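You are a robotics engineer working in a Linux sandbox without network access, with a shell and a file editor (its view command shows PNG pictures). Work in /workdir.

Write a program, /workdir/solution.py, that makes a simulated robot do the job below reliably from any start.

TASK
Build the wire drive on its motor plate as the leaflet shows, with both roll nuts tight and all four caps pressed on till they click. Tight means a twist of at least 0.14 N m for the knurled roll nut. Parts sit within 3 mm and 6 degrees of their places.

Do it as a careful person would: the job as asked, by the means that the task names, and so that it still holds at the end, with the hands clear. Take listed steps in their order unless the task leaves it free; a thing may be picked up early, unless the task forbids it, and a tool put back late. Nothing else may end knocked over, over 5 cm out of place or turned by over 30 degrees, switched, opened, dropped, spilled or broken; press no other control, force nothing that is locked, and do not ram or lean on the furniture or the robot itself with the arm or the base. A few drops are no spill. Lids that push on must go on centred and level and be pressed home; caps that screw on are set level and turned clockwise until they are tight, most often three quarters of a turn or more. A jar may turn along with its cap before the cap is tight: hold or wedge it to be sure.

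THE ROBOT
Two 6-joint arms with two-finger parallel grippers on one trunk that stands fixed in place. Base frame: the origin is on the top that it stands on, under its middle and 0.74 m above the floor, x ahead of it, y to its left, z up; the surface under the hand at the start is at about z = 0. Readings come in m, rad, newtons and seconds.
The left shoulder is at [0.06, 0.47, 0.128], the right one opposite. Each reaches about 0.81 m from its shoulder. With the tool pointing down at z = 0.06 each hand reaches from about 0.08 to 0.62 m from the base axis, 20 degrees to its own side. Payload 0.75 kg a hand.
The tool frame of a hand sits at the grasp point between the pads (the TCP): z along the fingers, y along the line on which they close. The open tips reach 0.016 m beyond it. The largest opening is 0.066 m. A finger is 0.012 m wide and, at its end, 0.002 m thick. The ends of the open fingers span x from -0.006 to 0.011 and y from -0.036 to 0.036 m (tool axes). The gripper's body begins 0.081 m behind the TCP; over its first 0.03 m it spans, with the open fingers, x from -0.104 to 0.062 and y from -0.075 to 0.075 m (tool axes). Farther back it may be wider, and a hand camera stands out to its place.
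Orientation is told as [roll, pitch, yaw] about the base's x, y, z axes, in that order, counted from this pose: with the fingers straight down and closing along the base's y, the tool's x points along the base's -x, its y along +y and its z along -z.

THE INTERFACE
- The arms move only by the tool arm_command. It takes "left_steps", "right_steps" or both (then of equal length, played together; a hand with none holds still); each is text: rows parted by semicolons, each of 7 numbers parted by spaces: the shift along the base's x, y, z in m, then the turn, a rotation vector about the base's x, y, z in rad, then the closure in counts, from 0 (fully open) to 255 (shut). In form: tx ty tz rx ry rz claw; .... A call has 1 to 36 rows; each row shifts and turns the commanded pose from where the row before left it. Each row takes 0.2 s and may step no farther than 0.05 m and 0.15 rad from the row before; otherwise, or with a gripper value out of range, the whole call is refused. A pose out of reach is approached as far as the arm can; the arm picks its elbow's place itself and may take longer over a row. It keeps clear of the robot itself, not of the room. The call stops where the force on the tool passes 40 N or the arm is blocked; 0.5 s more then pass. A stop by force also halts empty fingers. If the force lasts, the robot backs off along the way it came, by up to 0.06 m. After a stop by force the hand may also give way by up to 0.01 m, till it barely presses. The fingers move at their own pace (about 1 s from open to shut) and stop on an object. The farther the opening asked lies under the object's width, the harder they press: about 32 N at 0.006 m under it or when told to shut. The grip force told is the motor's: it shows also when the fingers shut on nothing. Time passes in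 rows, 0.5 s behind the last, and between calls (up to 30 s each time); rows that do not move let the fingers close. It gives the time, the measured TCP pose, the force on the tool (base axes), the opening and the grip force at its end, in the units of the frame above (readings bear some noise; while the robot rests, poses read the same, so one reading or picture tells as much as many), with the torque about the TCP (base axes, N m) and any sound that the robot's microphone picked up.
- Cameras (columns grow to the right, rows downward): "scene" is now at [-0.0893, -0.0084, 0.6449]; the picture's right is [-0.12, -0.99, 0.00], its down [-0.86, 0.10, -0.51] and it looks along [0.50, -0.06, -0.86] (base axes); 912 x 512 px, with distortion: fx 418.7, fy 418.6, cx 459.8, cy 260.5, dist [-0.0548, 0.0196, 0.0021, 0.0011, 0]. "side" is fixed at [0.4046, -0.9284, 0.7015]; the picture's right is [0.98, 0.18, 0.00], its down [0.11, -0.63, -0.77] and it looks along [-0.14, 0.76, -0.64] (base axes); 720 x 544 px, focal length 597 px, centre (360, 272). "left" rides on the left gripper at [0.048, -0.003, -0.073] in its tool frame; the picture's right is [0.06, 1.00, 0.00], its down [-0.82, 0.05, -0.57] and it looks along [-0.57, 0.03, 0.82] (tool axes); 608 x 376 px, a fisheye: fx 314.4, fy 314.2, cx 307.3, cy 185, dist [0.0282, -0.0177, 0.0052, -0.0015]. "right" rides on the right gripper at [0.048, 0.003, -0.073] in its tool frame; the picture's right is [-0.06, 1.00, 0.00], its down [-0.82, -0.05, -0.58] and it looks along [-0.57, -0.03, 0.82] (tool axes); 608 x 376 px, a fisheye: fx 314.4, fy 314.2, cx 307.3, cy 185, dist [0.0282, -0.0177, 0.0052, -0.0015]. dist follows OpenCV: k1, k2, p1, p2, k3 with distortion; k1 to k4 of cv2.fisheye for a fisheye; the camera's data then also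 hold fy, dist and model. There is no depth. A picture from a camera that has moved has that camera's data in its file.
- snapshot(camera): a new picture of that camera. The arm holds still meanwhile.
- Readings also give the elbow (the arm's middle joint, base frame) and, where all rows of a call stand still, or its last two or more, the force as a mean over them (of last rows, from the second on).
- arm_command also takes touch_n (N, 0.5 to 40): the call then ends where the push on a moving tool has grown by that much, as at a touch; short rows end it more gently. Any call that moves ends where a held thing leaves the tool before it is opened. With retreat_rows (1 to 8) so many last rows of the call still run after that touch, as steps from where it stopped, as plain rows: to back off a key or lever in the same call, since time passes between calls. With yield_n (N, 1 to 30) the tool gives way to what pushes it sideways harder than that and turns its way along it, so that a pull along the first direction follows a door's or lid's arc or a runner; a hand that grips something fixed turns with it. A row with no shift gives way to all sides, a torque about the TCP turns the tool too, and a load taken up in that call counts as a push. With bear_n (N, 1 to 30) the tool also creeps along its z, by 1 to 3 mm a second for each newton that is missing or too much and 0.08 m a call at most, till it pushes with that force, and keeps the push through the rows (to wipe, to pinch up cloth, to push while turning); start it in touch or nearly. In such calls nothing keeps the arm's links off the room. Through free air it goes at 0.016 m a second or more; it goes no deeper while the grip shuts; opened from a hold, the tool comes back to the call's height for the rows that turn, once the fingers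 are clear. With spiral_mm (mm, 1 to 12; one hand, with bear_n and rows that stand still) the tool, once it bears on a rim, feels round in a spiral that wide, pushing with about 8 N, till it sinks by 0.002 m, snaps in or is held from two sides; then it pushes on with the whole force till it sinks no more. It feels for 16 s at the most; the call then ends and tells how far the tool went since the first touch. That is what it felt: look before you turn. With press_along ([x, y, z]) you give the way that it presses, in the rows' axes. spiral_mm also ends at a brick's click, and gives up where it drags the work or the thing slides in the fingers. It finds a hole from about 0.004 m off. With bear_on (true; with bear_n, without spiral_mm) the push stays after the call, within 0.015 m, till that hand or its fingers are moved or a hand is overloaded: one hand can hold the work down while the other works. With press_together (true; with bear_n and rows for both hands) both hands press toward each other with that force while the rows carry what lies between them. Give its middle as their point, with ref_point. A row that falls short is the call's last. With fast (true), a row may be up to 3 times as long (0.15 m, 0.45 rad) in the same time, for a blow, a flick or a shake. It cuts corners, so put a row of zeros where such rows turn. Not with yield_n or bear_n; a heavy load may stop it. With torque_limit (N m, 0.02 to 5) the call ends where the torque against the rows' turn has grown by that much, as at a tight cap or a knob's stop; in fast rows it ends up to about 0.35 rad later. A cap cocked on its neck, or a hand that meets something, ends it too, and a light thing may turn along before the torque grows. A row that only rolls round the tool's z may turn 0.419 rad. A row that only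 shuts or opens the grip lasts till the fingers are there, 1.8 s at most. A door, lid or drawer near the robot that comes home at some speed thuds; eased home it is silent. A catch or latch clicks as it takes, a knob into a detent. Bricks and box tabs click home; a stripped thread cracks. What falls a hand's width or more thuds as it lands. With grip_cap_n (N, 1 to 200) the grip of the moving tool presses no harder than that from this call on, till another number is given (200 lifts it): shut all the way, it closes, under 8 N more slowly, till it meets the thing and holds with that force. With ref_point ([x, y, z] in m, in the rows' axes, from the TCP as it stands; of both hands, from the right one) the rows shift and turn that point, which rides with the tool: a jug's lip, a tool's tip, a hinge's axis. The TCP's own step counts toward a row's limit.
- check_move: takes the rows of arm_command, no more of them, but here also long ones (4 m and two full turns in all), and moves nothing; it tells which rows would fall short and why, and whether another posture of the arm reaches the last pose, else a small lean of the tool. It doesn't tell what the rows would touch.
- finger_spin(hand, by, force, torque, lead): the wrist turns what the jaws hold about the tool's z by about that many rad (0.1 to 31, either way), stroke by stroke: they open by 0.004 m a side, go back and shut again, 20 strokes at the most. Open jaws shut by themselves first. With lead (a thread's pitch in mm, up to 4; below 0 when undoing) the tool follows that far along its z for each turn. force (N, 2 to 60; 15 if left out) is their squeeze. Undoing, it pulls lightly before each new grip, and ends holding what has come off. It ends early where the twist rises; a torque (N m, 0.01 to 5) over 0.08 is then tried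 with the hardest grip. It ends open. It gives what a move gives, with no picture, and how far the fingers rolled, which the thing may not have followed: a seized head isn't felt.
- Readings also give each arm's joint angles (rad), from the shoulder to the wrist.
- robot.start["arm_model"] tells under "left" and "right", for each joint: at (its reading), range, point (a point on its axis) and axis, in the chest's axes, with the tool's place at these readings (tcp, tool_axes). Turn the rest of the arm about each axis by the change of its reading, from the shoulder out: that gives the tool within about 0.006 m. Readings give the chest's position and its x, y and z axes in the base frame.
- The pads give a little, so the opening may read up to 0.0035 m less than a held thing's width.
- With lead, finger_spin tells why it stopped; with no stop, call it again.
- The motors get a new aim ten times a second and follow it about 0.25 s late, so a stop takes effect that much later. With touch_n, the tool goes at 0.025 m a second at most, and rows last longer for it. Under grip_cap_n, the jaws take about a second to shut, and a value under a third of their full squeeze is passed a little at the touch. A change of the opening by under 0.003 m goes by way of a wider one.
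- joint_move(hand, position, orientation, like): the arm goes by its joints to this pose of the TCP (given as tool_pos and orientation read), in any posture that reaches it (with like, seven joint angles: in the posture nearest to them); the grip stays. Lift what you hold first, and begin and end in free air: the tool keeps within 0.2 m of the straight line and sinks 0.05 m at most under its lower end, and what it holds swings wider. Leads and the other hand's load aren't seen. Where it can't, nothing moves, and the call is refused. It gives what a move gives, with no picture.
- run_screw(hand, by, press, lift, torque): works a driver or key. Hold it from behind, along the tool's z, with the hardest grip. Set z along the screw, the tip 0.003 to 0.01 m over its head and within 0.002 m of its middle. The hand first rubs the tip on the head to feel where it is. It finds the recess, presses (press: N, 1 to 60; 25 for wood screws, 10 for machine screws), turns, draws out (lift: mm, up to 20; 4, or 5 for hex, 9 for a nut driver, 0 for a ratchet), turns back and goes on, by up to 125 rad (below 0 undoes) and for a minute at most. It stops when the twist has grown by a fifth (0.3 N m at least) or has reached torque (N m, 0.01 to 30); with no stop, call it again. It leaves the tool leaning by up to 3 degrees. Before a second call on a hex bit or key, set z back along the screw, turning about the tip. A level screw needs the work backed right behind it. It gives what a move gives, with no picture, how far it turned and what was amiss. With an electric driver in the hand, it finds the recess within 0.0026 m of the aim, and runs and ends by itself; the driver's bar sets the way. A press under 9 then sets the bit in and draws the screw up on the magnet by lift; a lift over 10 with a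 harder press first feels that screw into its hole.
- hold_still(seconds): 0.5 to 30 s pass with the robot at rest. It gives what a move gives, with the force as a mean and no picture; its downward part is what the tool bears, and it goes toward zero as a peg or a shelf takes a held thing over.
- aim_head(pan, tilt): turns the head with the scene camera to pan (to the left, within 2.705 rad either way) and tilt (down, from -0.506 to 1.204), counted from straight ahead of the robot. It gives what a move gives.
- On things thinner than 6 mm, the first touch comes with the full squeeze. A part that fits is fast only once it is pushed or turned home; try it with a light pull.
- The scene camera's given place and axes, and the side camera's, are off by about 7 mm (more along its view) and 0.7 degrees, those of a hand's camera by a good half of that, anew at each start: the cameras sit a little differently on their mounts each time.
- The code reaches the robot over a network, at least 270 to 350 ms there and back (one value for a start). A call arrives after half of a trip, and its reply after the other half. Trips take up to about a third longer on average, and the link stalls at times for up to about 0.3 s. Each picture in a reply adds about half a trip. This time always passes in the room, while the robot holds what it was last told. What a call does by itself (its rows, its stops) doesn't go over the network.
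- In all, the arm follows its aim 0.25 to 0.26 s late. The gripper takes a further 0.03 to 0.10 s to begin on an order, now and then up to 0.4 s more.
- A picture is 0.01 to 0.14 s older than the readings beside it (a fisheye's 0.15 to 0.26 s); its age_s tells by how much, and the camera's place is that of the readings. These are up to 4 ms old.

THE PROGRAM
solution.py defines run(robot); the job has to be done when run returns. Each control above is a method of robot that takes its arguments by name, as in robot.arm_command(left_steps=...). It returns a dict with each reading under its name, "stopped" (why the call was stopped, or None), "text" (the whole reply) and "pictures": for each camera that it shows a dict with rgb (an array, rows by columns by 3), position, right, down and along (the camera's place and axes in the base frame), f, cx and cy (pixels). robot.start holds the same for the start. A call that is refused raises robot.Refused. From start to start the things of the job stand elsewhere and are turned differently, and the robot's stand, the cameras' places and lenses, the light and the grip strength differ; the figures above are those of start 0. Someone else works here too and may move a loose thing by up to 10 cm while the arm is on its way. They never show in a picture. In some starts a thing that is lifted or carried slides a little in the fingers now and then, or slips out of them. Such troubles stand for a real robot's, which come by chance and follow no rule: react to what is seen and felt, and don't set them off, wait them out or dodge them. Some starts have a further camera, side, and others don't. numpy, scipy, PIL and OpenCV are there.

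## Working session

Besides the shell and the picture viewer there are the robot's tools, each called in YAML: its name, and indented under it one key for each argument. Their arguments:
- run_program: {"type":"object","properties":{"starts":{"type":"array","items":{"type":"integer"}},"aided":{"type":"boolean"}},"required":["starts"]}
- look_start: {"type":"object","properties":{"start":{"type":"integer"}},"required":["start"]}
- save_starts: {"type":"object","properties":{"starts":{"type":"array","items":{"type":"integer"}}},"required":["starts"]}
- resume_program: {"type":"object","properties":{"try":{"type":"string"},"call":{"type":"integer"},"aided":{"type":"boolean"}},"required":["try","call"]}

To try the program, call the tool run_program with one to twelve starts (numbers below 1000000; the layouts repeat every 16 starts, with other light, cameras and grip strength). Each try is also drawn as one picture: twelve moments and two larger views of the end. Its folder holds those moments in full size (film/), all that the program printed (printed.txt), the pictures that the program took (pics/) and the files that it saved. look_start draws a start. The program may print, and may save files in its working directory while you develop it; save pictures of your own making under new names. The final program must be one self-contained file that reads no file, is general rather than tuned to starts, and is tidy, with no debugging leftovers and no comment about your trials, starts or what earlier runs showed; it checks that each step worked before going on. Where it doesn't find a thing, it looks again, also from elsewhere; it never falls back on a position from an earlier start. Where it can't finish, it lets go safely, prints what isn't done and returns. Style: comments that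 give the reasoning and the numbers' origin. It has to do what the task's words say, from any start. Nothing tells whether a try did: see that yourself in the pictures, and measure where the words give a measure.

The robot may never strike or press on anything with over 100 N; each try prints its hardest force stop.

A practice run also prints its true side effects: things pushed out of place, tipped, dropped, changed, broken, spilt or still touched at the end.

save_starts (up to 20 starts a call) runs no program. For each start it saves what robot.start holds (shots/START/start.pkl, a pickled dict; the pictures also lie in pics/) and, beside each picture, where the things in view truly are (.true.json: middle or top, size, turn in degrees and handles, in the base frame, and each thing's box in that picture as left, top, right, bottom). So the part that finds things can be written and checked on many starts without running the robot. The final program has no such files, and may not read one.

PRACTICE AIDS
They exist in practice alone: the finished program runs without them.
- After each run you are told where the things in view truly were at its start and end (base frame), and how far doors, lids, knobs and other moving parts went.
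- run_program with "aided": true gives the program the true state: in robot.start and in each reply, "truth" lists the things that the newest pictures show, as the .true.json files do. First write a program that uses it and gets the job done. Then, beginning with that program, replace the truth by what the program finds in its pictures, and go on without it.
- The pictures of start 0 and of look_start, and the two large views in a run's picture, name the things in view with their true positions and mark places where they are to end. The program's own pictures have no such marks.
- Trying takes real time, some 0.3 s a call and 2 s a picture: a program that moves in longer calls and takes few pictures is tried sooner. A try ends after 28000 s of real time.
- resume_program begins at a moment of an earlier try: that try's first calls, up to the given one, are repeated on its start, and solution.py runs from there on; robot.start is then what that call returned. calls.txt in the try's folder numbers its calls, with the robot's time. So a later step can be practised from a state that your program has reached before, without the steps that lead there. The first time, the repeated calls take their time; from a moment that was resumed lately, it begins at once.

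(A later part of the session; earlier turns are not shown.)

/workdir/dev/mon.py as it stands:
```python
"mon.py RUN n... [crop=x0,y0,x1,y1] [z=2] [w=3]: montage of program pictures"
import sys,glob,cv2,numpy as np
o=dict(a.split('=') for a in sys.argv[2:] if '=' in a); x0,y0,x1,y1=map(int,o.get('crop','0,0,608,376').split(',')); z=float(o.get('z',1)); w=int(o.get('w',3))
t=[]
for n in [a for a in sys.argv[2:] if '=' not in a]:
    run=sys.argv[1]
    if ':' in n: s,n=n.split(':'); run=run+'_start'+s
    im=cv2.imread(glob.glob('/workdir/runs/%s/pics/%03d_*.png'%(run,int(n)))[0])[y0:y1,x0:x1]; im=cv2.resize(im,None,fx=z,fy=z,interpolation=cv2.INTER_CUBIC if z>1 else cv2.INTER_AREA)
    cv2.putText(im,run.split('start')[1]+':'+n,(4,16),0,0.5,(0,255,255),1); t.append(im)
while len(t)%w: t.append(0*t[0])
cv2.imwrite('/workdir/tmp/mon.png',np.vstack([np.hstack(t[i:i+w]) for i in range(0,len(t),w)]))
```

run_program:
  starts: [128,129,130,131,132,133,134,135,140,141,142,143]

```text
start 128: the program ran to its end; ended at 2264 s after 1417 calls; force stops 0; side effects: none; picture: runs/026_start128/film.png
truly, at the start (base frame, m): motor pinion middle [0.103, 0.097, 0.012], turned -104.0 degrees; inlet guide middle [0.116, 0.222, 0.015], turned -121.0 degrees; middle guide middle [0.196, -0.221, 0.015], turned -36.0 degrees; outlet guide middle [0.118, -0.34, 0.015], turned 168.0 degrees; drive gear middle [0.555, 0.208, 0.011], turned 159.0 degrees; grooved feed roll middle [0.474, 0.191, 0.006], turned 82.0 degrees; pressure arm middle [0.413, -0.024, 0.015], turned 78.0 degrees; smooth pressure roll middle [0.422, 0.395, 0.006], turned -24.0 degrees; spring tensioner middle [0.365, 0.125, 0.011], turned -171.0 degrees; drive gear middle [0.327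, -0.486, 0.011], turned 146.0 degrees; grooved feed roll middle [0.229, -0.53, 0.006], turned 15.0 degrees; pressure arm middle [0.387, -0.286, 0.015], turned 37.0 degrees; smooth pressure roll middle [0.427, -0.104, 0.006], turned -177.0 degrees; spring tensioner middle [0.238, -0.334, 0.011], turned -103.0 degrees; knurled roll nut middle [0.404, 0.313, 0.008], turned 161.0 degrees; pivot cap middle [0.274, 0.233, 0.007], turned 142.0 degrees
truly, at the end (base frame, m): motor pinion middle [0.241, -0.1, 0.084], turned -88.0 degrees; inlet guide middle [0.275, -0.018, 0.085], turned -90.0 degrees; middle guide middle [0.275, -0.1, 0.085], turned 90.0 degrees; outlet guide middle [0.275, -0.182, 0.085], turned 90.0 degrees; drive gear middle [0.255, -0.06, 0.083], turned -143.0 degrees; grooved feed roll middle [0.255, -0.06, 0.088], turned -72.0 degrees; pressure arm middle [0.314, -0.05, 0.087], turned -90.0 degrees; smooth pressure roll middle [0.294, -0.061, 0.088], turned 156.0 degrees; spring tensioner middle [0.34, -0.016, 0.087], turned -90.0 degrees; drive gear middle [0.255, -0.14, 0.083], turned -135.0 degrees; grooved feed roll middle [0.255, -0.14, 0.088], turned 88.0 degrees; pressure arm middle [0.315, -0.15, 0.087], turned -90.0 degrees; smooth pressure roll middle [0.294, -0.14, 0.088], turned 78.0 degrees; spring tensioner middle [0.341, -0.185, 0.087], turned -90.0 degrees; knurled roll nut middle [0.255, -0.06, 0.102], turned -177.0 degrees; pivot cap middle [0.335, -0.08, 0.101], turned 128.0 degrees
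Setback: the feed roll has tipped in the fingers
The roll nut has borne a twist of 0.36 N m.
The roll nut has borne a twist of 0.42 N m.
The wire drive is built, and 4 caps were heard to click home.

start 129: the program ran to its end; ended at 2164 s after 1302 calls; force stops 0; side effects: none; picture: runs/026_start129/film.png
truly, at the start (base frame, m): motor pinion middle [0.467, 0.242, 0.012], turned -180.0 degrees; inlet guide middle [0.619, 0.55, 0.015], turned -148.0 degrees; middle guide middle [0.217, -0.033, 0.015], turned 5.0 degrees; outlet guide middle [0.142, -0.087, 0.015], turned 29.0 degrees; drive gear middle [0.162, 0.586, 0.011], turned 32.0 degrees; grooved feed roll middle [0.29, 0.493, 0.006], turned 59.0 degrees; pressure arm middle [0.431, 0.38, 0.015], turned 118.0 degrees; smooth pressure roll middle [0.455, 0.466, 0.006], turned -178.0 degrees; spring tensioner middle [0.329, 0.381, 0.011], turned -102.0 degrees; drive gear middle [0.373, -0.328, 0.011], turned -97.0 degrees; grooved feed roll middle [0.099, -0.181, 0.006], turned -5.0 degrees; pressure arm middle [0.456, -0.071, 0.015], turned -63.0 degrees; smooth pressure roll middle [0.473, -0.244, 0.006], turned -35.0 degrees; spring tensioner middle [0.282, -0.03, 0.011], turned -126.0 degrees; knurled roll nut middle [0.576, 0.443, 0.008], turned -34.0 degrees; pivot cap middle [0.288, 0.321, 0.007], turned 173.0 degrees
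truly, at the end (base frame, m): motor pinion middle [0.291, 0.15, 0.084], turned -90.0 degrees; inlet guide middle [0.325, 0.232, 0.085], turned -89.0 degrees; middle guide middle [0.325, 0.15, 0.085], turned -90.0 degrees; outlet guide middle [0.325, 0.068, 0.085], turned 90.0 degrees; drive gear middle [0.305, 0.19, 0.083], turned -87.0 degrees; grooved feed roll middle [0.306, 0.189, 0.088], turned -1.0 degrees; pressure arm middle [0.364, 0.2, 0.087], turned -90.0 degrees; smooth pressure roll middle [0.344, 0.19, 0.088], turned -163.0 degrees; spring tensioner middle [0.391, 0.234, 0.087], turned -90.0 degrees; drive gear middle [0.305, 0.11, 0.083], turned -24.0 degrees; grooved feed roll middle [0.305, 0.11, 0.088], turned 40.0 degrees; pressure arm middle [0.364, 0.099, 0.087], turned -90.0 degrees; smooth pressure roll middle [0.344, 0.109, 0.088], turned 9.0 degrees; spring tensioner middle [0.39, 0.066, 0.087], turned -90.0 degrees; knurled roll nut middle [0.305, 0.19, 0.102], turned -109.0 degrees; pivot cap middle [0.385, 0.17, 0.101], turned 67.0 degrees
The roll nut has borne a twist of 0.37 N m.
Setback: the roll nut lies otherwise than it seemed
The roll nut has borne a twist of 0.38 N m.
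Setback: the outlet guide lies otherwise than it seemed
Setback: the pivot cap is not between the fingers
The wire drive is built, and 4 caps were heard to click home.

start 130: the program ran to its end; ended at 1933 s after 1222 calls; force stops 0; side effects: none; picture: runs/026_start130/film.png
truly, at the start (base frame, m): motor pinion middle [0.246, 0.396, 0.012], turned -132.0 degrees; inlet guide middle [0.339, 0.257, 0.015], turned -153.0 degrees; middle guide middle [0.375, -0.113, 0.015], turned 90.0 degrees; outlet guide middle [0.2, -0.16, 0.015], turned -125.0 degrees; drive gear middle [0.15, 0.366, 0.011], turned 83.0 degrees; grooved feed roll middle [0.446, 0.137, 0.006], turned -14.0 degrees; pressure arm middle [0.444, 0.28, 0.015], turned 30.0 degrees; smooth pressure roll middle [0.133, 0.26, 0.006], turned -177.0 degrees; spring tensioner middle [0.522, 0.395, 0.011], turned 32.0 degrees; drive gear middle [0.18, 0.091, 0.011], turned -57.0 degrees; grooved feed roll middle [0.335, -0.29, 0.006], turned -150.0 degrees; pressure arm middle [0.342, -0.2, 0.015], turned 92.0 degrees; smooth pressure roll middle [0.25, -0.379, 0.006], turned -6.0 degrees; spring tensioner middle [0.435, -0.489, 0.011], turned -127.0 degrees; knurled roll nut middle [0.314, 0.572, 0.008], turned -101.0 degrees; pivot cap middle [0.471, 0.46, 0.007], turned 74.0 degrees
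truly, at the end (base frame, m): motor pinion middle [0.291, 0.05, 0.084], turned 176.0 degrees; inlet guide middle [0.325, 0.132, 0.085], turned -90.0 degrees; middle guide middle [0.325, 0.05, 0.085], turned 92.0 degrees; outlet guide middle [0.325, -0.032, 0.085], turned 90.0 degrees; drive gear middle [0.305, 0.09, 0.083], turned 11.0 degrees; grooved feed roll middle [0.305, 0.089, 0.088], turned 118.0 degrees; pressure arm middle [0.365, 0.1, 0.087], turned -90.0 degrees; smooth pressure roll middle [0.345, 0.09, 0.088], turned -87.0 degrees; spring tensioner middle [0.39, 0.134, 0.087], turned -90.0 degrees; drive gear middle [0.305, 0.01, 0.083], turned -34.0 degrees; grooved feed roll middle [0.305, 0.01, 0.088], turned -151.0 degrees; pressure arm middle [0.364, 0.0, 0.087], turned -91.0 degrees; smooth pressure roll middle [0.344, 0.011, 0.088], turned 126.0 degrees; spring tensioner middle [0.39, -0.034, 0.087], turned -90.0 degrees; knurled roll nut middle [0.305, 0.09, 0.102], turned -62.0 degrees; pivot cap middle [0.385, 0.07, 0.101], turned 57.0 degrees
Setback: the drive gear has tipped in the fingers
The roll nut has borne a twist of 0.41 N m.
The roll nut has borne a twist of 0.38 N m.
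The wire drive is built, and 4 caps were heard to click home.

start 131: the program ran to its end; ended at 1949 s after 1171 calls; force stops 0; side effects: none; picture: runs/026_start131/film.png
truly, at the start (base frame, m): motor pinion middle [0.129, 0.27, 0.012], turned 59.0 degrees; inlet guide middle [0.272, 0.199, 0.015], turned 85.0 degrees; middle guide middle [0.516, -0.351, 0.015], turned 158.0 degrees; outlet guide middle [0.304, -0.331, 0.015], turned 40.0 degrees; drive gear middle [0.351, 0.158, 0.011], turned -48.0 degrees; grooved feed roll middle [0.48, 0.481, 0.006], turned 61.0 degrees; pressure arm middle [0.406, 0.268, 0.015], turned 94.0 degrees; smooth pressure roll middle [0.182, 0.378, 0.006], turned 75.0 degrees; spring tensioner middle [0.319, 0.443, 0.011], turned 0.0 degrees; drive gear middle [0.402, -0.112, 0.011], turned -37.0 degrees; grooved feed roll middle [0.139, -0.045, 0.006], turned 46.0 degrees; pressure arm middle [0.434, -0.27, 0.015], turned -30.0 degrees; smooth pressure roll middle [0.417, 0.039, 0.006], turned 121.0 degrees; spring tensioner middle [0.13, -0.306, 0.011], turned 174.0 degrees; knurled roll nut middle [0.216, 0.252, 0.008], turned 29.0 degrees; pivot cap middle [0.444, 0.387, 0.007], turned -63.0 degrees
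truly, at the end (base frame, m): motor pinion middle [0.241, 0.0, 0.084], turned 0.0 degrees; inlet guide middle [0.275, 0.082, 0.085], turned -90.0 degrees; middle guide middle [0.275, 0.0, 0.085], turned -91.0 degrees; outlet guide middle [0.275, -0.082, 0.085], turned 90.0 degrees; drive gear middle [0.255, 0.04, 0.083], turned -18.0 degrees; grooved feed roll middle [0.255, 0.04, 0.088], turned 1.0 degrees; pressure arm middle [0.314, 0.05, 0.087], turned -89.0 degrees; smooth pressure roll middle [0.294, 0.039, 0.088], turned 120.0 degrees; spring tensioner middle [0.339, 0.084, 0.087], turned -90.0 degrees; drive gear middle [0.255, -0.04, 0.083], turned -135.0 degrees; grooved feed roll middle [0.255, -0.039, 0.088], turned 30.0 degrees; pressure arm middle [0.315, -0.051, 0.087], turned -90.0 degrees; smooth pressure roll middle [0.294, -0.041, 0.088], turned -90.0 degrees; spring tensioner middle [0.34, -0.084, 0.087], turned -90.0 degrees; knurled roll nut middle [0.255, 0.04, 0.102], turned 133.0 degrees; pivot cap middle [0.335, 0.02, 0.101], turned -118.0 degrees
The roll nut has borne a twist of 0.33 N m.
The roll nut has borne a twist of 0.33 N m.
The wire drive is built, and 4 caps were heard to click home.

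start 132: the program ran to its end; ended at 1897 s after 1198 calls; force stops 0; side effects: none; picture: runs/026_start132/film.png
truly, at the start (base frame, m): motor pinion middle [0.272, 0.421, 0.012], turned -21.0 degrees; inlet guide middle [0.203, 0.369, 0.015], turned -160.0 degrees; middle guide middle [0.383, -0.401, 0.015], turned -158.0 degrees; outlet guide middle [0.286, -0.516, 0.015], turned 173.0 degrees; drive gear middle [0.345, 0.216, 0.011], turned -131.0 degrees; grooved feed roll middle [0.131, 0.239, 0.006], turned 2.0 degrees; pressure arm middle [0.512, 0.246, 0.015], turned 6.0 degrees; smooth pressure roll middle [0.087, 0.054, 0.006], turned 72.0 degrees; spring tensioner middle [0.556, 0.338, 0.011], turned 164.0 degrees; drive gear middle [0.463, -0.012, 0.011], turned 153.0 degrees; grooved feed roll middle [0.189, -0.108, 0.006], turned 11.0 degrees; pressure arm middle [0.185, -0.361, 0.015], turned 111.0 degrees; smooth pressure roll middle [0.457, -0.219, 0.006], turned -19.0 degrees; spring tensioner middle [0.236, -0.235, 0.011], turned 44.0 degrees; knurled roll nut middle [0.453, 0.094, 0.008], turned -33.0 degrees; pivot cap middle [0.338, 0.312, 0.007], turned 171.0 degrees
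truly, at the end (base frame, m): motor pinion middle [0.291, -0.05, 0.084], turned 179.0 degrees; inlet guide middle [0.325, 0.031, 0.085], turned -90.0 degrees; middle guide middle [0.325, -0.05, 0.085], turned -90.0 degrees; outlet guide middle [0.325, -0.132, 0.085], turned 90.0 degrees; drive gear middle [0.305, -0.01, 0.083], turned -170.0 degrees; grooved feed roll middle [0.305, -0.011, 0.088], turned 17.0 degrees; pressure arm middle [0.365, 0.0, 0.087], turned -90.0 degrees; smooth pressure roll middle [0.344, -0.01, 0.088], turned -167.0 degrees; spring tensioner middle [0.391, 0.033, 0.087], turned -90.0 degrees; drive gear middle [0.305, -0.09, 0.083], turned -51.0 degrees; grooved feed roll middle [0.305, -0.09, 0.088], turned -23.0 degrees; pressure arm middle [0.365, -0.101, 0.087], turned -90.0 degrees; smooth pressure roll middle [0.345, -0.09, 0.088], turned -111.0 degrees; spring tensioner middle [0.39, -0.135, 0.087], turned -90.0 degrees; knurled roll nut middle [0.305, -0.01, 0.102], turned 138.0 degrees; pivot cap middle [0.385, -0.03, 0.101], turned 157.0 degrees
The roll nut has borne a twist of 0.41 N m.
The roll nut has borne a twist of 0.46 N m.
Setback: the right arm would come too near the robot's body
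Setback: the right arm would come too near the robot's body
The wire drive is built, and 4 caps were heard to click home.

start 133: the program ran to its end; ended at 1999 s after 1255 calls; force stops 0; side effects: none; picture: runs/026_start133/film.png
truly, at the start (base frame, m): motor pinion middle [0.364, 0.237, 0.012], turned 153.0 degrees; inlet guide middle [0.142, 0.192, 0.015], turned 76.0 degrees; middle guide middle [0.283, -0.455, 0.015], turned 89.0 degrees; outlet guide middle [-0.021, -0.306, 0.015], turned -48.0 degrees; drive gear middle [0.076, 0.118, 0.011], turned 173.0 degrees; grooved feed roll middle [0.215, 0.099, 0.006], turned 131.0 degrees; pressure arm middle [0.32, -0.105, 0.015], turned -93.0 degrees; smooth pressure roll middle [0.392, 0.164, 0.006], turned 137.0 degrees; spring tensioner middle [0.291, 0.327, 0.011], turned 152.0 degrees; drive gear middle [0.208, -0.392, 0.011], turned -157.0 degrees; grooved feed roll middle [-0.05, -0.202, 0.006], turned -40.0 degrees; pressure arm middle [0.319, -0.25, 0.015], turned 86.0 degrees; smooth pressure roll middle [0.435, -0.423, 0.006], turned -157.0 degrees; spring tensioner middle [0.181, -0.632, 0.011], turned -13.0 degrees; knurled roll nut middle [0.33, 0.08, 0.008], turned -11.0 degrees; pivot cap middle [0.189, 0.231, 0.007], turned -39.0 degrees
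truly, at the end (base frame, m): motor pinion middle [0.141, -0.15, 0.084], turned 90.0 degrees; inlet guide middle [0.175, -0.068, 0.085], turned -91.0 degrees; middle guide middle [0.175, -0.15, 0.085], turned 91.0 degrees; outlet guide middle [0.175, -0.232, 0.085], turned 90.0 degrees; drive gear middle [0.155, -0.11, 0.083], turned 148.0 degrees; grooved feed roll middle [0.155, -0.11, 0.088], turned 147.0 degrees; pressure arm middle [0.214, -0.099, 0.087], turned -89.0 degrees; smooth pressure roll middle [0.194, -0.11, 0.088], turned 93.0 degrees; spring tensioner middle [0.24, -0.066, 0.087], turned -90.0 degrees; drive gear middle [0.155, -0.19, 0.083], turned -106.0 degrees; grooved feed roll middle [0.155, -0.189, 0.088], turned -83.0 degrees; pressure arm middle [0.214, -0.2, 0.087], turned -90.0 degrees; smooth pressure roll middle [0.194, -0.19, 0.088], turned -172.0 degrees; spring tensioner middle [0.24, -0.235, 0.087], turned -90.0 degrees; knurled roll nut middle [0.155, -0.11, 0.102], turned 149.0 degrees; pivot cap middle [0.235, -0.13, 0.101], turned -52.0 degrees
The roll nut has borne a twist of 0.36 N m.
The roll nut has borne a twist of 0.36 N m.
The wire drive is built, and 4 caps were heard to click home.

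start 134: the program ran to its end; ended at 2182 s after 1393 calls; force stops 0; side effects: none; picture: runs/026_start134/film.png
truly, at the start (base frame, m): motor pinion middle [0.381, 0.213, 0.012], turned 53.0 degrees; inlet guide middle [0.579, 0.295, 0.015], turned -165.0 degrees; middle guide middle [0.524, -0.428, 0.015], turned -29.0 degrees; outlet guide middle [0.21, -0.526, 0.015], turned -23.0 degrees; drive gear middle [0.399, 0.102, 0.011], turned -78.0 degrees; grooved feed roll middle [0.201, -0.008, 0.006], turned 109.0 degrees; pressure arm middle [0.078, 0.121, 0.015], turned 25.0 degrees; smooth pressure roll middle [0.275, 0.257, 0.006], turned -11.0 degrees; spring tensioner middle [0.463, 0.186, 0.011], turned 165.0 degrees; drive gear middle [0.184, -0.175, 0.011], turned 1.0 degrees; grooved feed roll middle [0.307, -0.51, 0.006], turned -136.0 degrees; pressure arm middle [0.323, -0.353, 0.015], turned 149.0 degrees; smooth pressure roll middle [0.446, -0.215, 0.006], turned -61.0 degrees; spring tensioner middle [0.427, -0.492, 0.011], turned 102.0 degrees; knurled roll nut middle [0.234, 0.161, 0.008], turned 91.0 degrees; pivot cap middle [0.471, -0.092, 0.007], turned -31.0 degrees
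truly, at the end (base frame, m): motor pinion middle [0.291, -0.15, 0.084], turned 1.0 degrees; inlet guide middle [0.325, -0.068, 0.085], turned -89.0 degrees; middle guide middle [0.325, -0.15, 0.085], turned 91.0 degrees; outlet guide middle [0.325, -0.232, 0.085], turned 90.0 degrees; drive gear middle [0.305, -0.11, 0.083], turned -129.0 degrees; grooved feed roll middle [0.305, -0.11, 0.088], turned 114.0 degrees; pressure arm middle [0.364, -0.1, 0.087], turned -91.0 degrees; smooth pressure roll middle [0.344, -0.11, 0.088], turned -101.0 degrees; spring tensioner middle [0.391, -0.067, 0.087], turned -90.0 degrees; drive gear middle [0.305, -0.19, 0.083], turned -24.0 degrees; grooved feed roll middle [0.305, -0.19, 0.088], turned -106.0 degrees; pressure arm middle [0.365, -0.201, 0.087], turned -90.0 degrees; smooth pressure roll middle [0.344, -0.19, 0.088], turned -56.0 degrees; spring tensioner middle [0.391, -0.234, 0.087], turned -90.0 degrees; knurled roll nut middle [0.305, -0.11, 0.102], turned 180.0 degrees; pivot cap middle [0.385, -0.13, 0.101], turned -139.0 degrees
Setback: the feed roll is not between the fingers
The roll nut has borne a twist of 0.37 N m.
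The roll nut has borne a twist of 0.37 N m.
The wire drive is built, and 4 caps were heard to click home.

start 135: the program ran to its end; ended at 2010 s after 1237 calls; force stops 0; side effects: none; picture: runs/026_start135/film.png
truly, at the start (base frame, m): motor pinion middle [0.424, 0.003, 0.012], turned -142.0 degrees; inlet guide middle [0.077, 0.227, 0.015], turned -156.0 degrees; middle guide middle [0.31, -0.481, 0.015], turned -132.0 degrees; outlet guide middle [0.52, -0.488, 0.015], turned -43.0 degrees; drive gear middle [0.242, 0.105, 0.011], turned 60.0 degrees; grooved feed roll middle [0.233, 0.324, 0.006], turned -163.0 degrees; pressure arm middle [0.433, 0.162, 0.015], turned -146.0 degrees; smooth pressure roll middle [0.358, 0.27, 0.006], turned 108.0 degrees; spring tensioner middle [0.402, 0.407, 0.011], turned 29.0 degrees; drive gear middle [0.143, -0.171, 0.011], turned -169.0 degrees; grooved feed roll middle [0.416, -0.096, 0.006], turned 130.0 degrees; pressure arm middle [0.221, -0.526, 0.015], turned 53.0 degrees; smooth pressure roll middle [0.257, -0.369, 0.006], turned -169.0 degrees; spring tensioner middle [0.344, -0.375, 0.011], turned 77.0 degrees; knurled roll nut middle [0.466, 0.275, 0.008], turned -143.0 degrees; pivot cap middle [0.2, 0.224, 0.007], turned 85.0 degrees
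truly, at the end (base frame, m): motor pinion middle [0.241, -0.1, 0.084], turned 0.0 degrees; inlet guide middle [0.275, -0.018, 0.085], turned -90.0 degrees; middle guide middle [0.275, -0.1, 0.085], turned -90.0 degrees; outlet guide middle [0.275, -0.182, 0.085], turned 90.0 degrees; drive gear middle [0.255, -0.06, 0.083], turned 67.0 degrees; grooved feed roll middle [0.255, -0.061, 0.088], turned -178.0 degrees; pressure arm middle [0.314, -0.05, 0.087], turned -89.0 degrees; smooth pressure roll middle [0.294, -0.061, 0.088], turned -57.0 degrees; spring tensioner middle [0.342, -0.016, 0.09], turned -90.0 degrees; drive gear middle [0.255, -0.14, 0.083], turned 169.0 degrees; grooved feed roll middle [0.255, -0.14, 0.088], turned -174.0 degrees; pressure arm middle [0.315, -0.15, 0.087], turned -90.0 degrees; smooth pressure roll middle [0.295, -0.14, 0.088], turned 144.0 degrees; spring tensioner middle [0.34, -0.185, 0.087], turned -90.0 degrees; knurled roll nut middle [0.255, -0.06, 0.102], turned -75.0 degrees; pivot cap middle [0.335, -0.08, 0.101], turned 98.0 degrees
The roll nut has borne a twist of 0.35 N m.
Setback: the roll nut is not between the fingers
The roll nut has borne a twist of 0.33 N m.
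The wire drive is built, and 4 caps were heard to click home.

start 140: the program ran to its end; ended at 2092 s after 1301 calls; force stops 0; side effects: none; picture: runs/026_start140/film.png
truly, at the start (base frame, m): motor pinion middle [0.358, 0.392, 0.012], turned 29.0 degrees; inlet guide middle [0.176, 0.349, 0.015], turned 164.0 degrees; middle guide middle [0.292, -0.44, 0.015], turned -167.0 degrees; outlet guide middle [0.38, -0.534, 0.015], turned 114.0 degrees; drive gear middle [0.146, -0.027, 0.011], turned -85.0 degrees; grooved feed roll middle [0.259, 0.045, 0.006], turned 177.0 degrees; pressure arm middle [0.436, 0.127, 0.015], turned 81.0 degrees; smooth pressure roll middle [0.406, -0.012, 0.006], turned 157.0 degrees; spring tensioner middle [0.31, 0.202, 0.011], turned -171.0 degrees; drive gear middle [0.297, -0.368, 0.011], turned -174.0 degrees; grooved feed roll middle [0.528, -0.521, 0.006], turned 23.0 degrees; pressure arm middle [0.39, -0.347, 0.015], turned -85.0 degrees; smooth pressure roll middle [0.38, -0.474, 0.006], turned 47.0 degrees; spring tensioner middle [0.223, -0.498, 0.011], turned -120.0 degrees; knurled roll nut middle [0.365, 0.129, 0.008], turned 154.0 degrees; pivot cap middle [0.382, 0.052, 0.007], turned -159.0 degrees
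truly, at the end (base frame, m): motor pinion middle [0.241, -0.15, 0.084], turned 0.0 degrees; inlet guide middle [0.275, -0.068, 0.085], turned -90.0 degrees; middle guide middle [0.275, -0.15, 0.085], turned -90.0 degrees; outlet guide middle [0.275, -0.232, 0.085], turned 90.0 degrees; drive gear middle [0.255, -0.11, 0.083], turned -101.0 degrees; grooved feed roll middle [0.255, -0.11, 0.088], turned 86.0 degrees; pressure arm middle [0.315, -0.099, 0.087], turned -91.0 degrees; smooth pressure roll middle [0.295, -0.11, 0.088], turned -23.0 degrees; spring tensioner middle [0.34, -0.067, 0.087], turned -90.0 degrees; drive gear middle [0.255, -0.19, 0.083], turned -135.0 degrees; grooved feed roll middle [0.255, -0.19, 0.088], turned 87.0 degrees; pressure arm middle [0.314, -0.2, 0.087], turned -91.0 degrees; smooth pressure roll middle [0.294, -0.19, 0.088], turned 33.0 degrees; spring tensioner middle [0.34, -0.234, 0.087], turned -90.0 degrees; knurled roll nut middle [0.255, -0.11, 0.102], turned -172.0 degrees; pivot cap middle [0.335, -0.13, 0.101], turned -154.0 degrees
The roll nut has borne a twist of 0.41 N m.
The roll nut has borne a twist of 0.39 N m.
The wire drive is built, and 4 caps were heard to click home.

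start 141: the program ran to its end; ended at 2965 s after 1634 calls; force stops 0; side effects: none; picture: runs/026_start141/film.png
truly, at the start (base frame, m): motor pinion middle [0.294, 0.311, 0.012], turned 102.0 degrees; inlet guide middle [0.291, 0.355, 0.015], turned -176.0 degrees; middle guide middle [0.374, -0.134, 0.015], turned 118.0 degrees; outlet guide middle [0.587, -0.394, 0.015], turned 29.0 degrees; drive gear middle [0.189, 0.195, 0.011], turned 38.0 degrees; grooved feed roll middle [0.416, 0.297, 0.006], turned 19.0 degrees; pressure arm middle [0.578, 0.32, 0.015], turned -175.0 degrees; smooth pressure roll middle [0.418, 0.214, 0.006], turned -77.0 degrees; spring tensioner middle [0.329, 0.417, 0.011], turned -4.0 degrees; drive gear middle [0.111, -0.202, 0.011], turned 7.0 degrees; grooved feed roll middle [0.201, -0.187, 0.006], turned 154.0 degrees; pressure arm middle [0.409, -0.311, 0.015], turned -77.0 degrees; smooth pressure roll middle [0.219, -0.414, 0.006], turned -89.0 degrees; spring tensioner middle [0.355, -0.481, 0.011], turned -111.0 degrees; knurled roll nut middle [0.17, 0.352, 0.008], turned 36.0 degrees; pivot cap middle [0.386, 0.372, 0.007], turned -54.0 degrees
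truly, at the end (base frame, m): motor pinion middle [0.241, 0.0, 0.084], turned 90.0 degrees; inlet guide middle [0.275, 0.082, 0.085], turned -91.0 degrees; middle guide middle [0.275, 0.0, 0.085], turned 90.0 degrees; outlet guide middle [0.275, -0.082, 0.085], turned 90.0 degrees; drive gear middle [0.255, 0.04, 0.083], turned 24.0 degrees; grooved feed roll middle [0.381, 0.201, 0.006], turned 2.0 degrees; pressure arm middle [0.315, 0.05, 0.087], turned -90.0 degrees; smooth pressure roll middle [0.295, 0.04, 0.088], turned -53.0 degrees; spring tensioner middle [0.341, 0.084, 0.087], turned -90.0 degrees; drive gear middle [0.255, -0.04, 0.083], turned -11.0 degrees; grooved feed roll middle [0.255, 0.04, 0.088], turned 99.0 degrees; pressure arm middle [0.315, -0.05, 0.087], turned -90.0 degrees; smooth pressure roll middle [0.295, -0.04, 0.088], turned -120.0 degrees; spring tensioner middle [0.34, -0.084, 0.087], turned -90.0 degrees; knurled roll nut middle [0.255, 0.04, 0.102], turned 127.0 degrees; pivot cap middle [0.335, 0.02, 0.101], turned -89.0 degrees
Setback: the left arm stopped: stopped in row 11 (left hand): the held thing left the tool; the commanded pose is now the measured one
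Setback: the left arm stopped: stopped in row 2 (left hand): the held thing left the tool; the commanded pose is now the measured one
Setback: the roll nut is not where it seemed to be
Setback: the right arm would come too near the robot's body
Setback: the roll nut lies otherwise than it seemed
Setback: the roll nut is not where it seemed to be
Setback: the right arm stopped: out of reach
Setback: the roll nut is not where it seemed to be
Setback: the right arm would come too near the robot's body
Setback: the right arm would come too near the robot's body
Setback: the right arm stopped: out of reach
Setback: the right arm would come too near the robot's body
The roll nut has borne a twist of 0.40 N m.
The roll nut has borne a twist of 0.33 N m.
Setback: the pressure roll is not what the fingers closed on
The wire drive is built, and 4 caps were heard to click home.

start 142: the program ran to its end; ended at 2101 s after 1318 calls; force stops 0; side effects: none; picture: runs/026_start142/film.png
truly, at the start (base frame, m): motor pinion middle [0.157, 0.247, 0.012], turned 18.0 degrees; inlet guide middle [0.305, 0.352, 0.015], turned -86.0 degrees; middle guide middle [0.201, -0.301, 0.015], turned 100.0 degrees; outlet guide middle [0.122, -0.18, 0.015], turned 15.0 degrees; drive gear middle [0.21, 0.102, 0.011], turned -59.0 degrees; grooved feed roll middle [0.57, 0.249, 0.006], turned -55.0 degrees; pressure arm middle [0.416, 0.139, 0.015], turned 59.0 degrees; smooth pressure roll middle [0.385, 0.239, 0.006], turned 106.0 degrees; spring tensioner middle [0.449, 0.298, 0.011], turned -88.0 degrees; drive gear middle [0.458, -0.088, 0.011], turned -180.0 degrees; grooved feed roll middle [0.318, -0.292, 0.006], turned 2.0 degrees; pressure arm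 middle [0.203, -0.174, 0.015], turned -178.0 degrees; smooth pressure roll middle [0.652, -0.369, 0.006], turned -179.0 degrees; spring tensioner middle [0.324, -0.495, 0.011], turned 2.0 degrees; knurled roll nut middle [0.192, 0.317, 0.008], turned -53.0 degrees; pivot cap middle [0.425, 0.369, 0.007], turned -168.0 degrees
truly, at the end (base frame, m): motor pinion middle [0.291, -0.05, 0.084], turned -90.0 degrees; inlet guide middle [0.325, 0.032, 0.085], turned -89.0 degrees; middle guide middle [0.325, -0.05, 0.085], turned -91.0 degrees; outlet guide middle [0.325, -0.132, 0.085], turned 90.0 degrees; drive gear middle [0.305, -0.01, 0.083], turned -59.0 degrees; grooved feed roll middle [0.305, -0.011, 0.088], turned -175.0 degrees; pressure arm middle [0.364, 0.0, 0.087], turned -89.0 degrees; smooth pressure roll middle [0.344, -0.011, 0.088], turned 114.0 degrees; spring tensioner middle [0.39, 0.034, 0.087], turned -90.0 degrees; drive gear middle [0.305, -0.09, 0.083], turned -26.0 degrees; grooved feed roll middle [0.305, -0.09, 0.088], turned 33.0 degrees; pressure arm middle [0.365, -0.1, 0.087], turned -90.0 degrees; smooth pressure roll middle [0.344, -0.09, 0.088], turned 0.0 degrees; spring tensioner middle [0.39, -0.135, 0.087], turned -90.0 degrees; knurled roll nut middle [0.305, -0.01, 0.102], turned 31.0 degrees; pivot cap middle [0.385, -0.03, 0.101], turned 164.0 degrees
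Setback: the drive gear lies otherwise than it seemed
Setback: the drive gear lies otherwise than it seemed
The roll nut has borne a twist of 0.34 N m.
The roll nut has borne a twist of 0.34 N m.
Setback: the middle guide won't go down on its seat
The wire drive is built, and 4 caps were heard to click home.

start 143: the program ran to its end; ended at 1956 s after 1244 calls; force stops 0; side effects: none; picture: runs/026_start143/film.png
truly, at the start (base frame, m): motor pinion middle [0.413, 0.401, 0.012], turned 167.0 degrees; inlet guide middle [0.562, 0.317, 0.015], turned -31.0 degrees; middle guide middle [0.497, -0.25, 0.015], turned -2.0 degrees; outlet guide middle [0.517, -0.334, 0.015], turned -15.0 degrees; drive gear middle [0.279, 0.445, 0.011], turned 119.0 degrees; grooved feed roll middle [0.553, 0.473, 0.006], turned 158.0 degrees; pressure arm middle [0.314, 0.236, 0.015], turned -37.0 degrees; smooth pressure roll middle [0.311, 0.322, 0.006], turned -94.0 degrees; spring tensioner middle [0.448, 0.503, 0.011], turned 129.0 degrees; drive gear middle [0.23, -0.242, 0.011], turned -16.0 degrees; grooved feed roll middle [0.111, -0.068, 0.006], turned -122.0 degrees; pressure arm middle [0.399, -0.388, 0.015], turned 157.0 degrees; smooth pressure roll middle [0.108, -0.3, 0.006], turned -177.0 degrees; spring tensioner middle [0.323, -0.168, 0.011], turned 133.0 degrees; knurled roll nut middle [0.431, 0.234, 0.008], turned -151.0 degrees; pivot cap middle [0.225, 0.343, 0.007], turned 154.0 degrees
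truly, at the end (base frame, m): motor pinion middle [0.291, 0.05, 0.084], turned 90.0 degrees; inlet guide middle [0.325, 0.132, 0.085], turned -89.0 degrees; middle guide middle [0.325, 0.05, 0.085], turned 90.0 degrees; outlet guide middle [0.325, -0.032, 0.085], turned 90.0 degrees; drive gear middle [0.305, 0.09, 0.083], turned 65.0 degrees; grooved feed roll middle [0.305, 0.089, 0.088], turned 90.0 degrees; pressure arm middle [0.364, 0.1, 0.087], turned -90.0 degrees; smooth pressure roll middle [0.344, 0.09, 0.088], turned -50.0 degrees; spring tensioner middle [0.39, 0.134, 0.087], turned -90.0 degrees; drive gear middle [0.305, 0.01, 0.083], turned 4.0 degrees; grooved feed roll middle [0.305, 0.009, 0.088], turned -170.0 degrees; pressure arm middle [0.364, -0.001, 0.087], turned -90.0 degrees; smooth pressure roll middle [0.344, 0.01, 0.088], turned -87.0 degrees; spring tensioner middle [0.39, -0.034, 0.087], turned -90.0 degrees; knurled roll nut middle [0.305, 0.09, 0.102], turned -37.0 degrees; pivot cap middle [0.385, 0.07, 0.101], turned 168.0 degrees
Setback: the feed roll has tipped in the fingers
The roll nut has borne a twist of 0.37 N m.
The roll nut has borne a twist of 0.33 N m.
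The wire drive is built, and 4 caps were heard to click home.
```

```bash
cd /workdir; cat dev/seq.py; grep -n "left the tool" runs/026_start141/calls.txt | cut -c1-200; head -3 runs/026_start141/calls.txt | cut -c1-200; sed -n 694p solution.py
```

```text
"seq.py RUN from to : list pictures with TCP place estimated from the camera"
import sys,glob,json,numpy as np
d='/workdir/runs/'+sys.argv[1]; a,b=int(sys.argv[2]),int(sys.argv[3])
calls=[l.split() for l in open(d+'/calls.txt')]
out=[];last=a
for p in sorted(glob.glob(d+'/pics/*.json'),key=lambda s:int(s.split('/')[-1].split('_')[0])):
    n,side=p.split('/')[-1][:-5].split('_'); n=int(n)
    if not a<=n<=b or side not in('left','right'): continue
    j=json.load(open(p)); R=np.array([j['right'],j['down'],j['along']]).T
    s=1 if side=='left' else -1
    M=np.array([[.06*s,1,0],[-.82,.05*s,-.57],[-.57,.03*s,.82]]).T
    T=R@M.T; t=np.array(j['position'])-T@[.048,-.003*s,-.073]
    out.append('%s%d%s(%d,%d,%d)'%(''.join(c[3][0] for c in calls[last:n-1])+' ',n,side[0].upper(),*(t*1000))); last=n
print(' '.join(out))
1 1.0 s joint_move
2 3.2 s arm_command
3 4.3 s joint_move
                                       disc(9, 9, 12.04, "steel"), disc(5.6, 9, 12.06, "hole")], 0, 20, Grip(36, 2), roll=180)
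```

```bash
cd /workdir && python3 dev/seq.py 026_start141 240 470; python3 dev/seq.py 026_start135 1185 1240
```

```text
jjjjjjjjjaa 252L(237,-11,125) asaj 257R(107,-198,97) jscaj 263R(109,-198,41) jsjj 268R(110,-198,31) saja 273R(257,-40,150) scj 277R(255,-40,132) sj 280R(255,-38,135) sjjsjjjjjjjjjjja 297R(255,-38,132) jasa 302L(188,183,93) ajsca 308L(187,183,38) ajsj 313L(186,185,28) jjjj 318L(251,28,145) saj 322L(253,28,129) js 325L(251,29,131) jj 328L(252,29,130) jjsjjsjjsjjjjjjj 345L(252,28,128) ajas 350R(200,-184,86) jajsc 356R(202,-183,31) jajsjja 364R(201,-183,21) ajaja 370R(256,-38,137) jsa 374R(256,-38,119) aj 377R(256,-38,120) aj 380R(256,-37,119) aj 383R(256,-38,120) ajsajsajsaj 395R(255,-38,134) ajsaj 401L(419,291,84) ajsaj 407L(418,291,29) ajs 411L(417,292,19) jajscaj 419L(327,119,156) jsjja 425R(283,-53,179) aj 428R(284,12,179) ja 431R(272,54,177) js 434R(273,-75,178) ja 437R(273,-6,179) sa 440R(267,52,176) sa 443R(293,-86,178) sa 446R(293,-17,179) sa 449R(287,39,176) sa 452R(306,-70,179) saj 456R(303,1,179) aj 459R(293,45,176) ajsaj 465L(249,-46,163)
j 1187L(200,268,29) saj 1191L(200,268,19) jsca 1196L(292,-64,137) ajs 1200L(294,-63,122) ja 1203L(295,-63,120) aj 1206L(295,-62,119) jscjjsjj 1215L(297,-63,134) jjsjj 1221R(343,-372,88) jjjjj 1227R(344,-373,32) aaj 1231R(343,-374,22) sajs 1236R(342,-181,129) j 1240R(342,-182,112)
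```

```bash
cd /workdir && python3 dev/seq.py 026_start135 1240 1400; python3 dev/seq.py 026_start141 465 760 | sed 's/[a-z]* \([0-9]\)/ \1/g'
```

```text
 1240R(342,-182,112)  1243R(342,-181,112)  1254R(342,-181,126)  1259L(406,401,88)  1265L(405,401,32)  1269L(405,400,22)  1274L(333,-19,127)  1278L(333,-18,107)  1281L(334,-16,108)  1285L(333,-17,106)  1288L(335,-16,107)  1299L(336,-17,124)  1302L(331,-12,133)
 465L(249,-46,163)  471L(253,-49,108)  475L(253,-49,100)  483L(272,-14,153)  488R(286,-52,179)  491R(288,13,179)  495R(276,55,177)  498R(273,-71,179)  501R(273,-3,179)  504R(266,53,175)  507R(289,-86,178)  510R(289,-18,178)  513R(284,38,174)  516R(305,-74,178)  519R(304,-2,179)  522R(299,56,179)  526R(250,-37,169)  532R(252,-38,114)  536R(252,-39,104)  541R(256,40,133)  545R(256,40,118)  548R(256,40,119)  551R(255,41,118)  554R(255,41,119)  560R(255,40,118)  563R(254,40,118)  566R(255,40,120)  572R(255,39,119)  584R(256,41,133)  587R(207,-468,89)  590R(240,-504,154)  594R(246,-458,93)  598R(266,-392,143)  601R(261,-559,142)  604R(342,-366,143)  607R(304,-178,143)  611R(157,61,143)  614R(435,-536,141)  618R(39,-250,144)  621R(418,-339,143)  624R(404,-632,140)  629L(361,523,142)  632L(285,448,142)  635L(410,633,142)  639L(375,245,141)  642L(155,264,140)  645L(445,433,142)  648L(598,563,140)  651L(31,163,139)  654L(358,112,190)  657L(296,666,142)  661L(497,305,141)  664L(147,-70,137)  667L(-45,182,139)  672R(519,-430,141)  675R(262,-559,141)  678R(203,-458,91)  684R(207,-464,84)  687R(233,-493,159)  690R(230,-460,99)  693R(240,-341,143)  696R(203,-461,87)  699R(245,-431,153)  703R(231,-440,98)  706R(239,-341,143)  714R(207,-465,88)  717R(247,-432,153)  720R(247,-439,93)  724R(279,-449,143)  727R(239,-340,142)  731R(209,-475,90)  735R(200,-463,75)  744R(208,-469,74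)  750R(205,-465,88)  756R(205,-466,32)
```

```bash
cd /workdir && python3 dev/mon.py 026_start135 1269 1274 1288 1299 1302 1254 crop=150,60,470,330 z=1.5 w=3 && cp tmp/mon.png tmp/mon1.png; python3 dev/mon.py 026_start141 587 594 678 684 690 735 z=0.8 w=3
```

```text
(no output)
```

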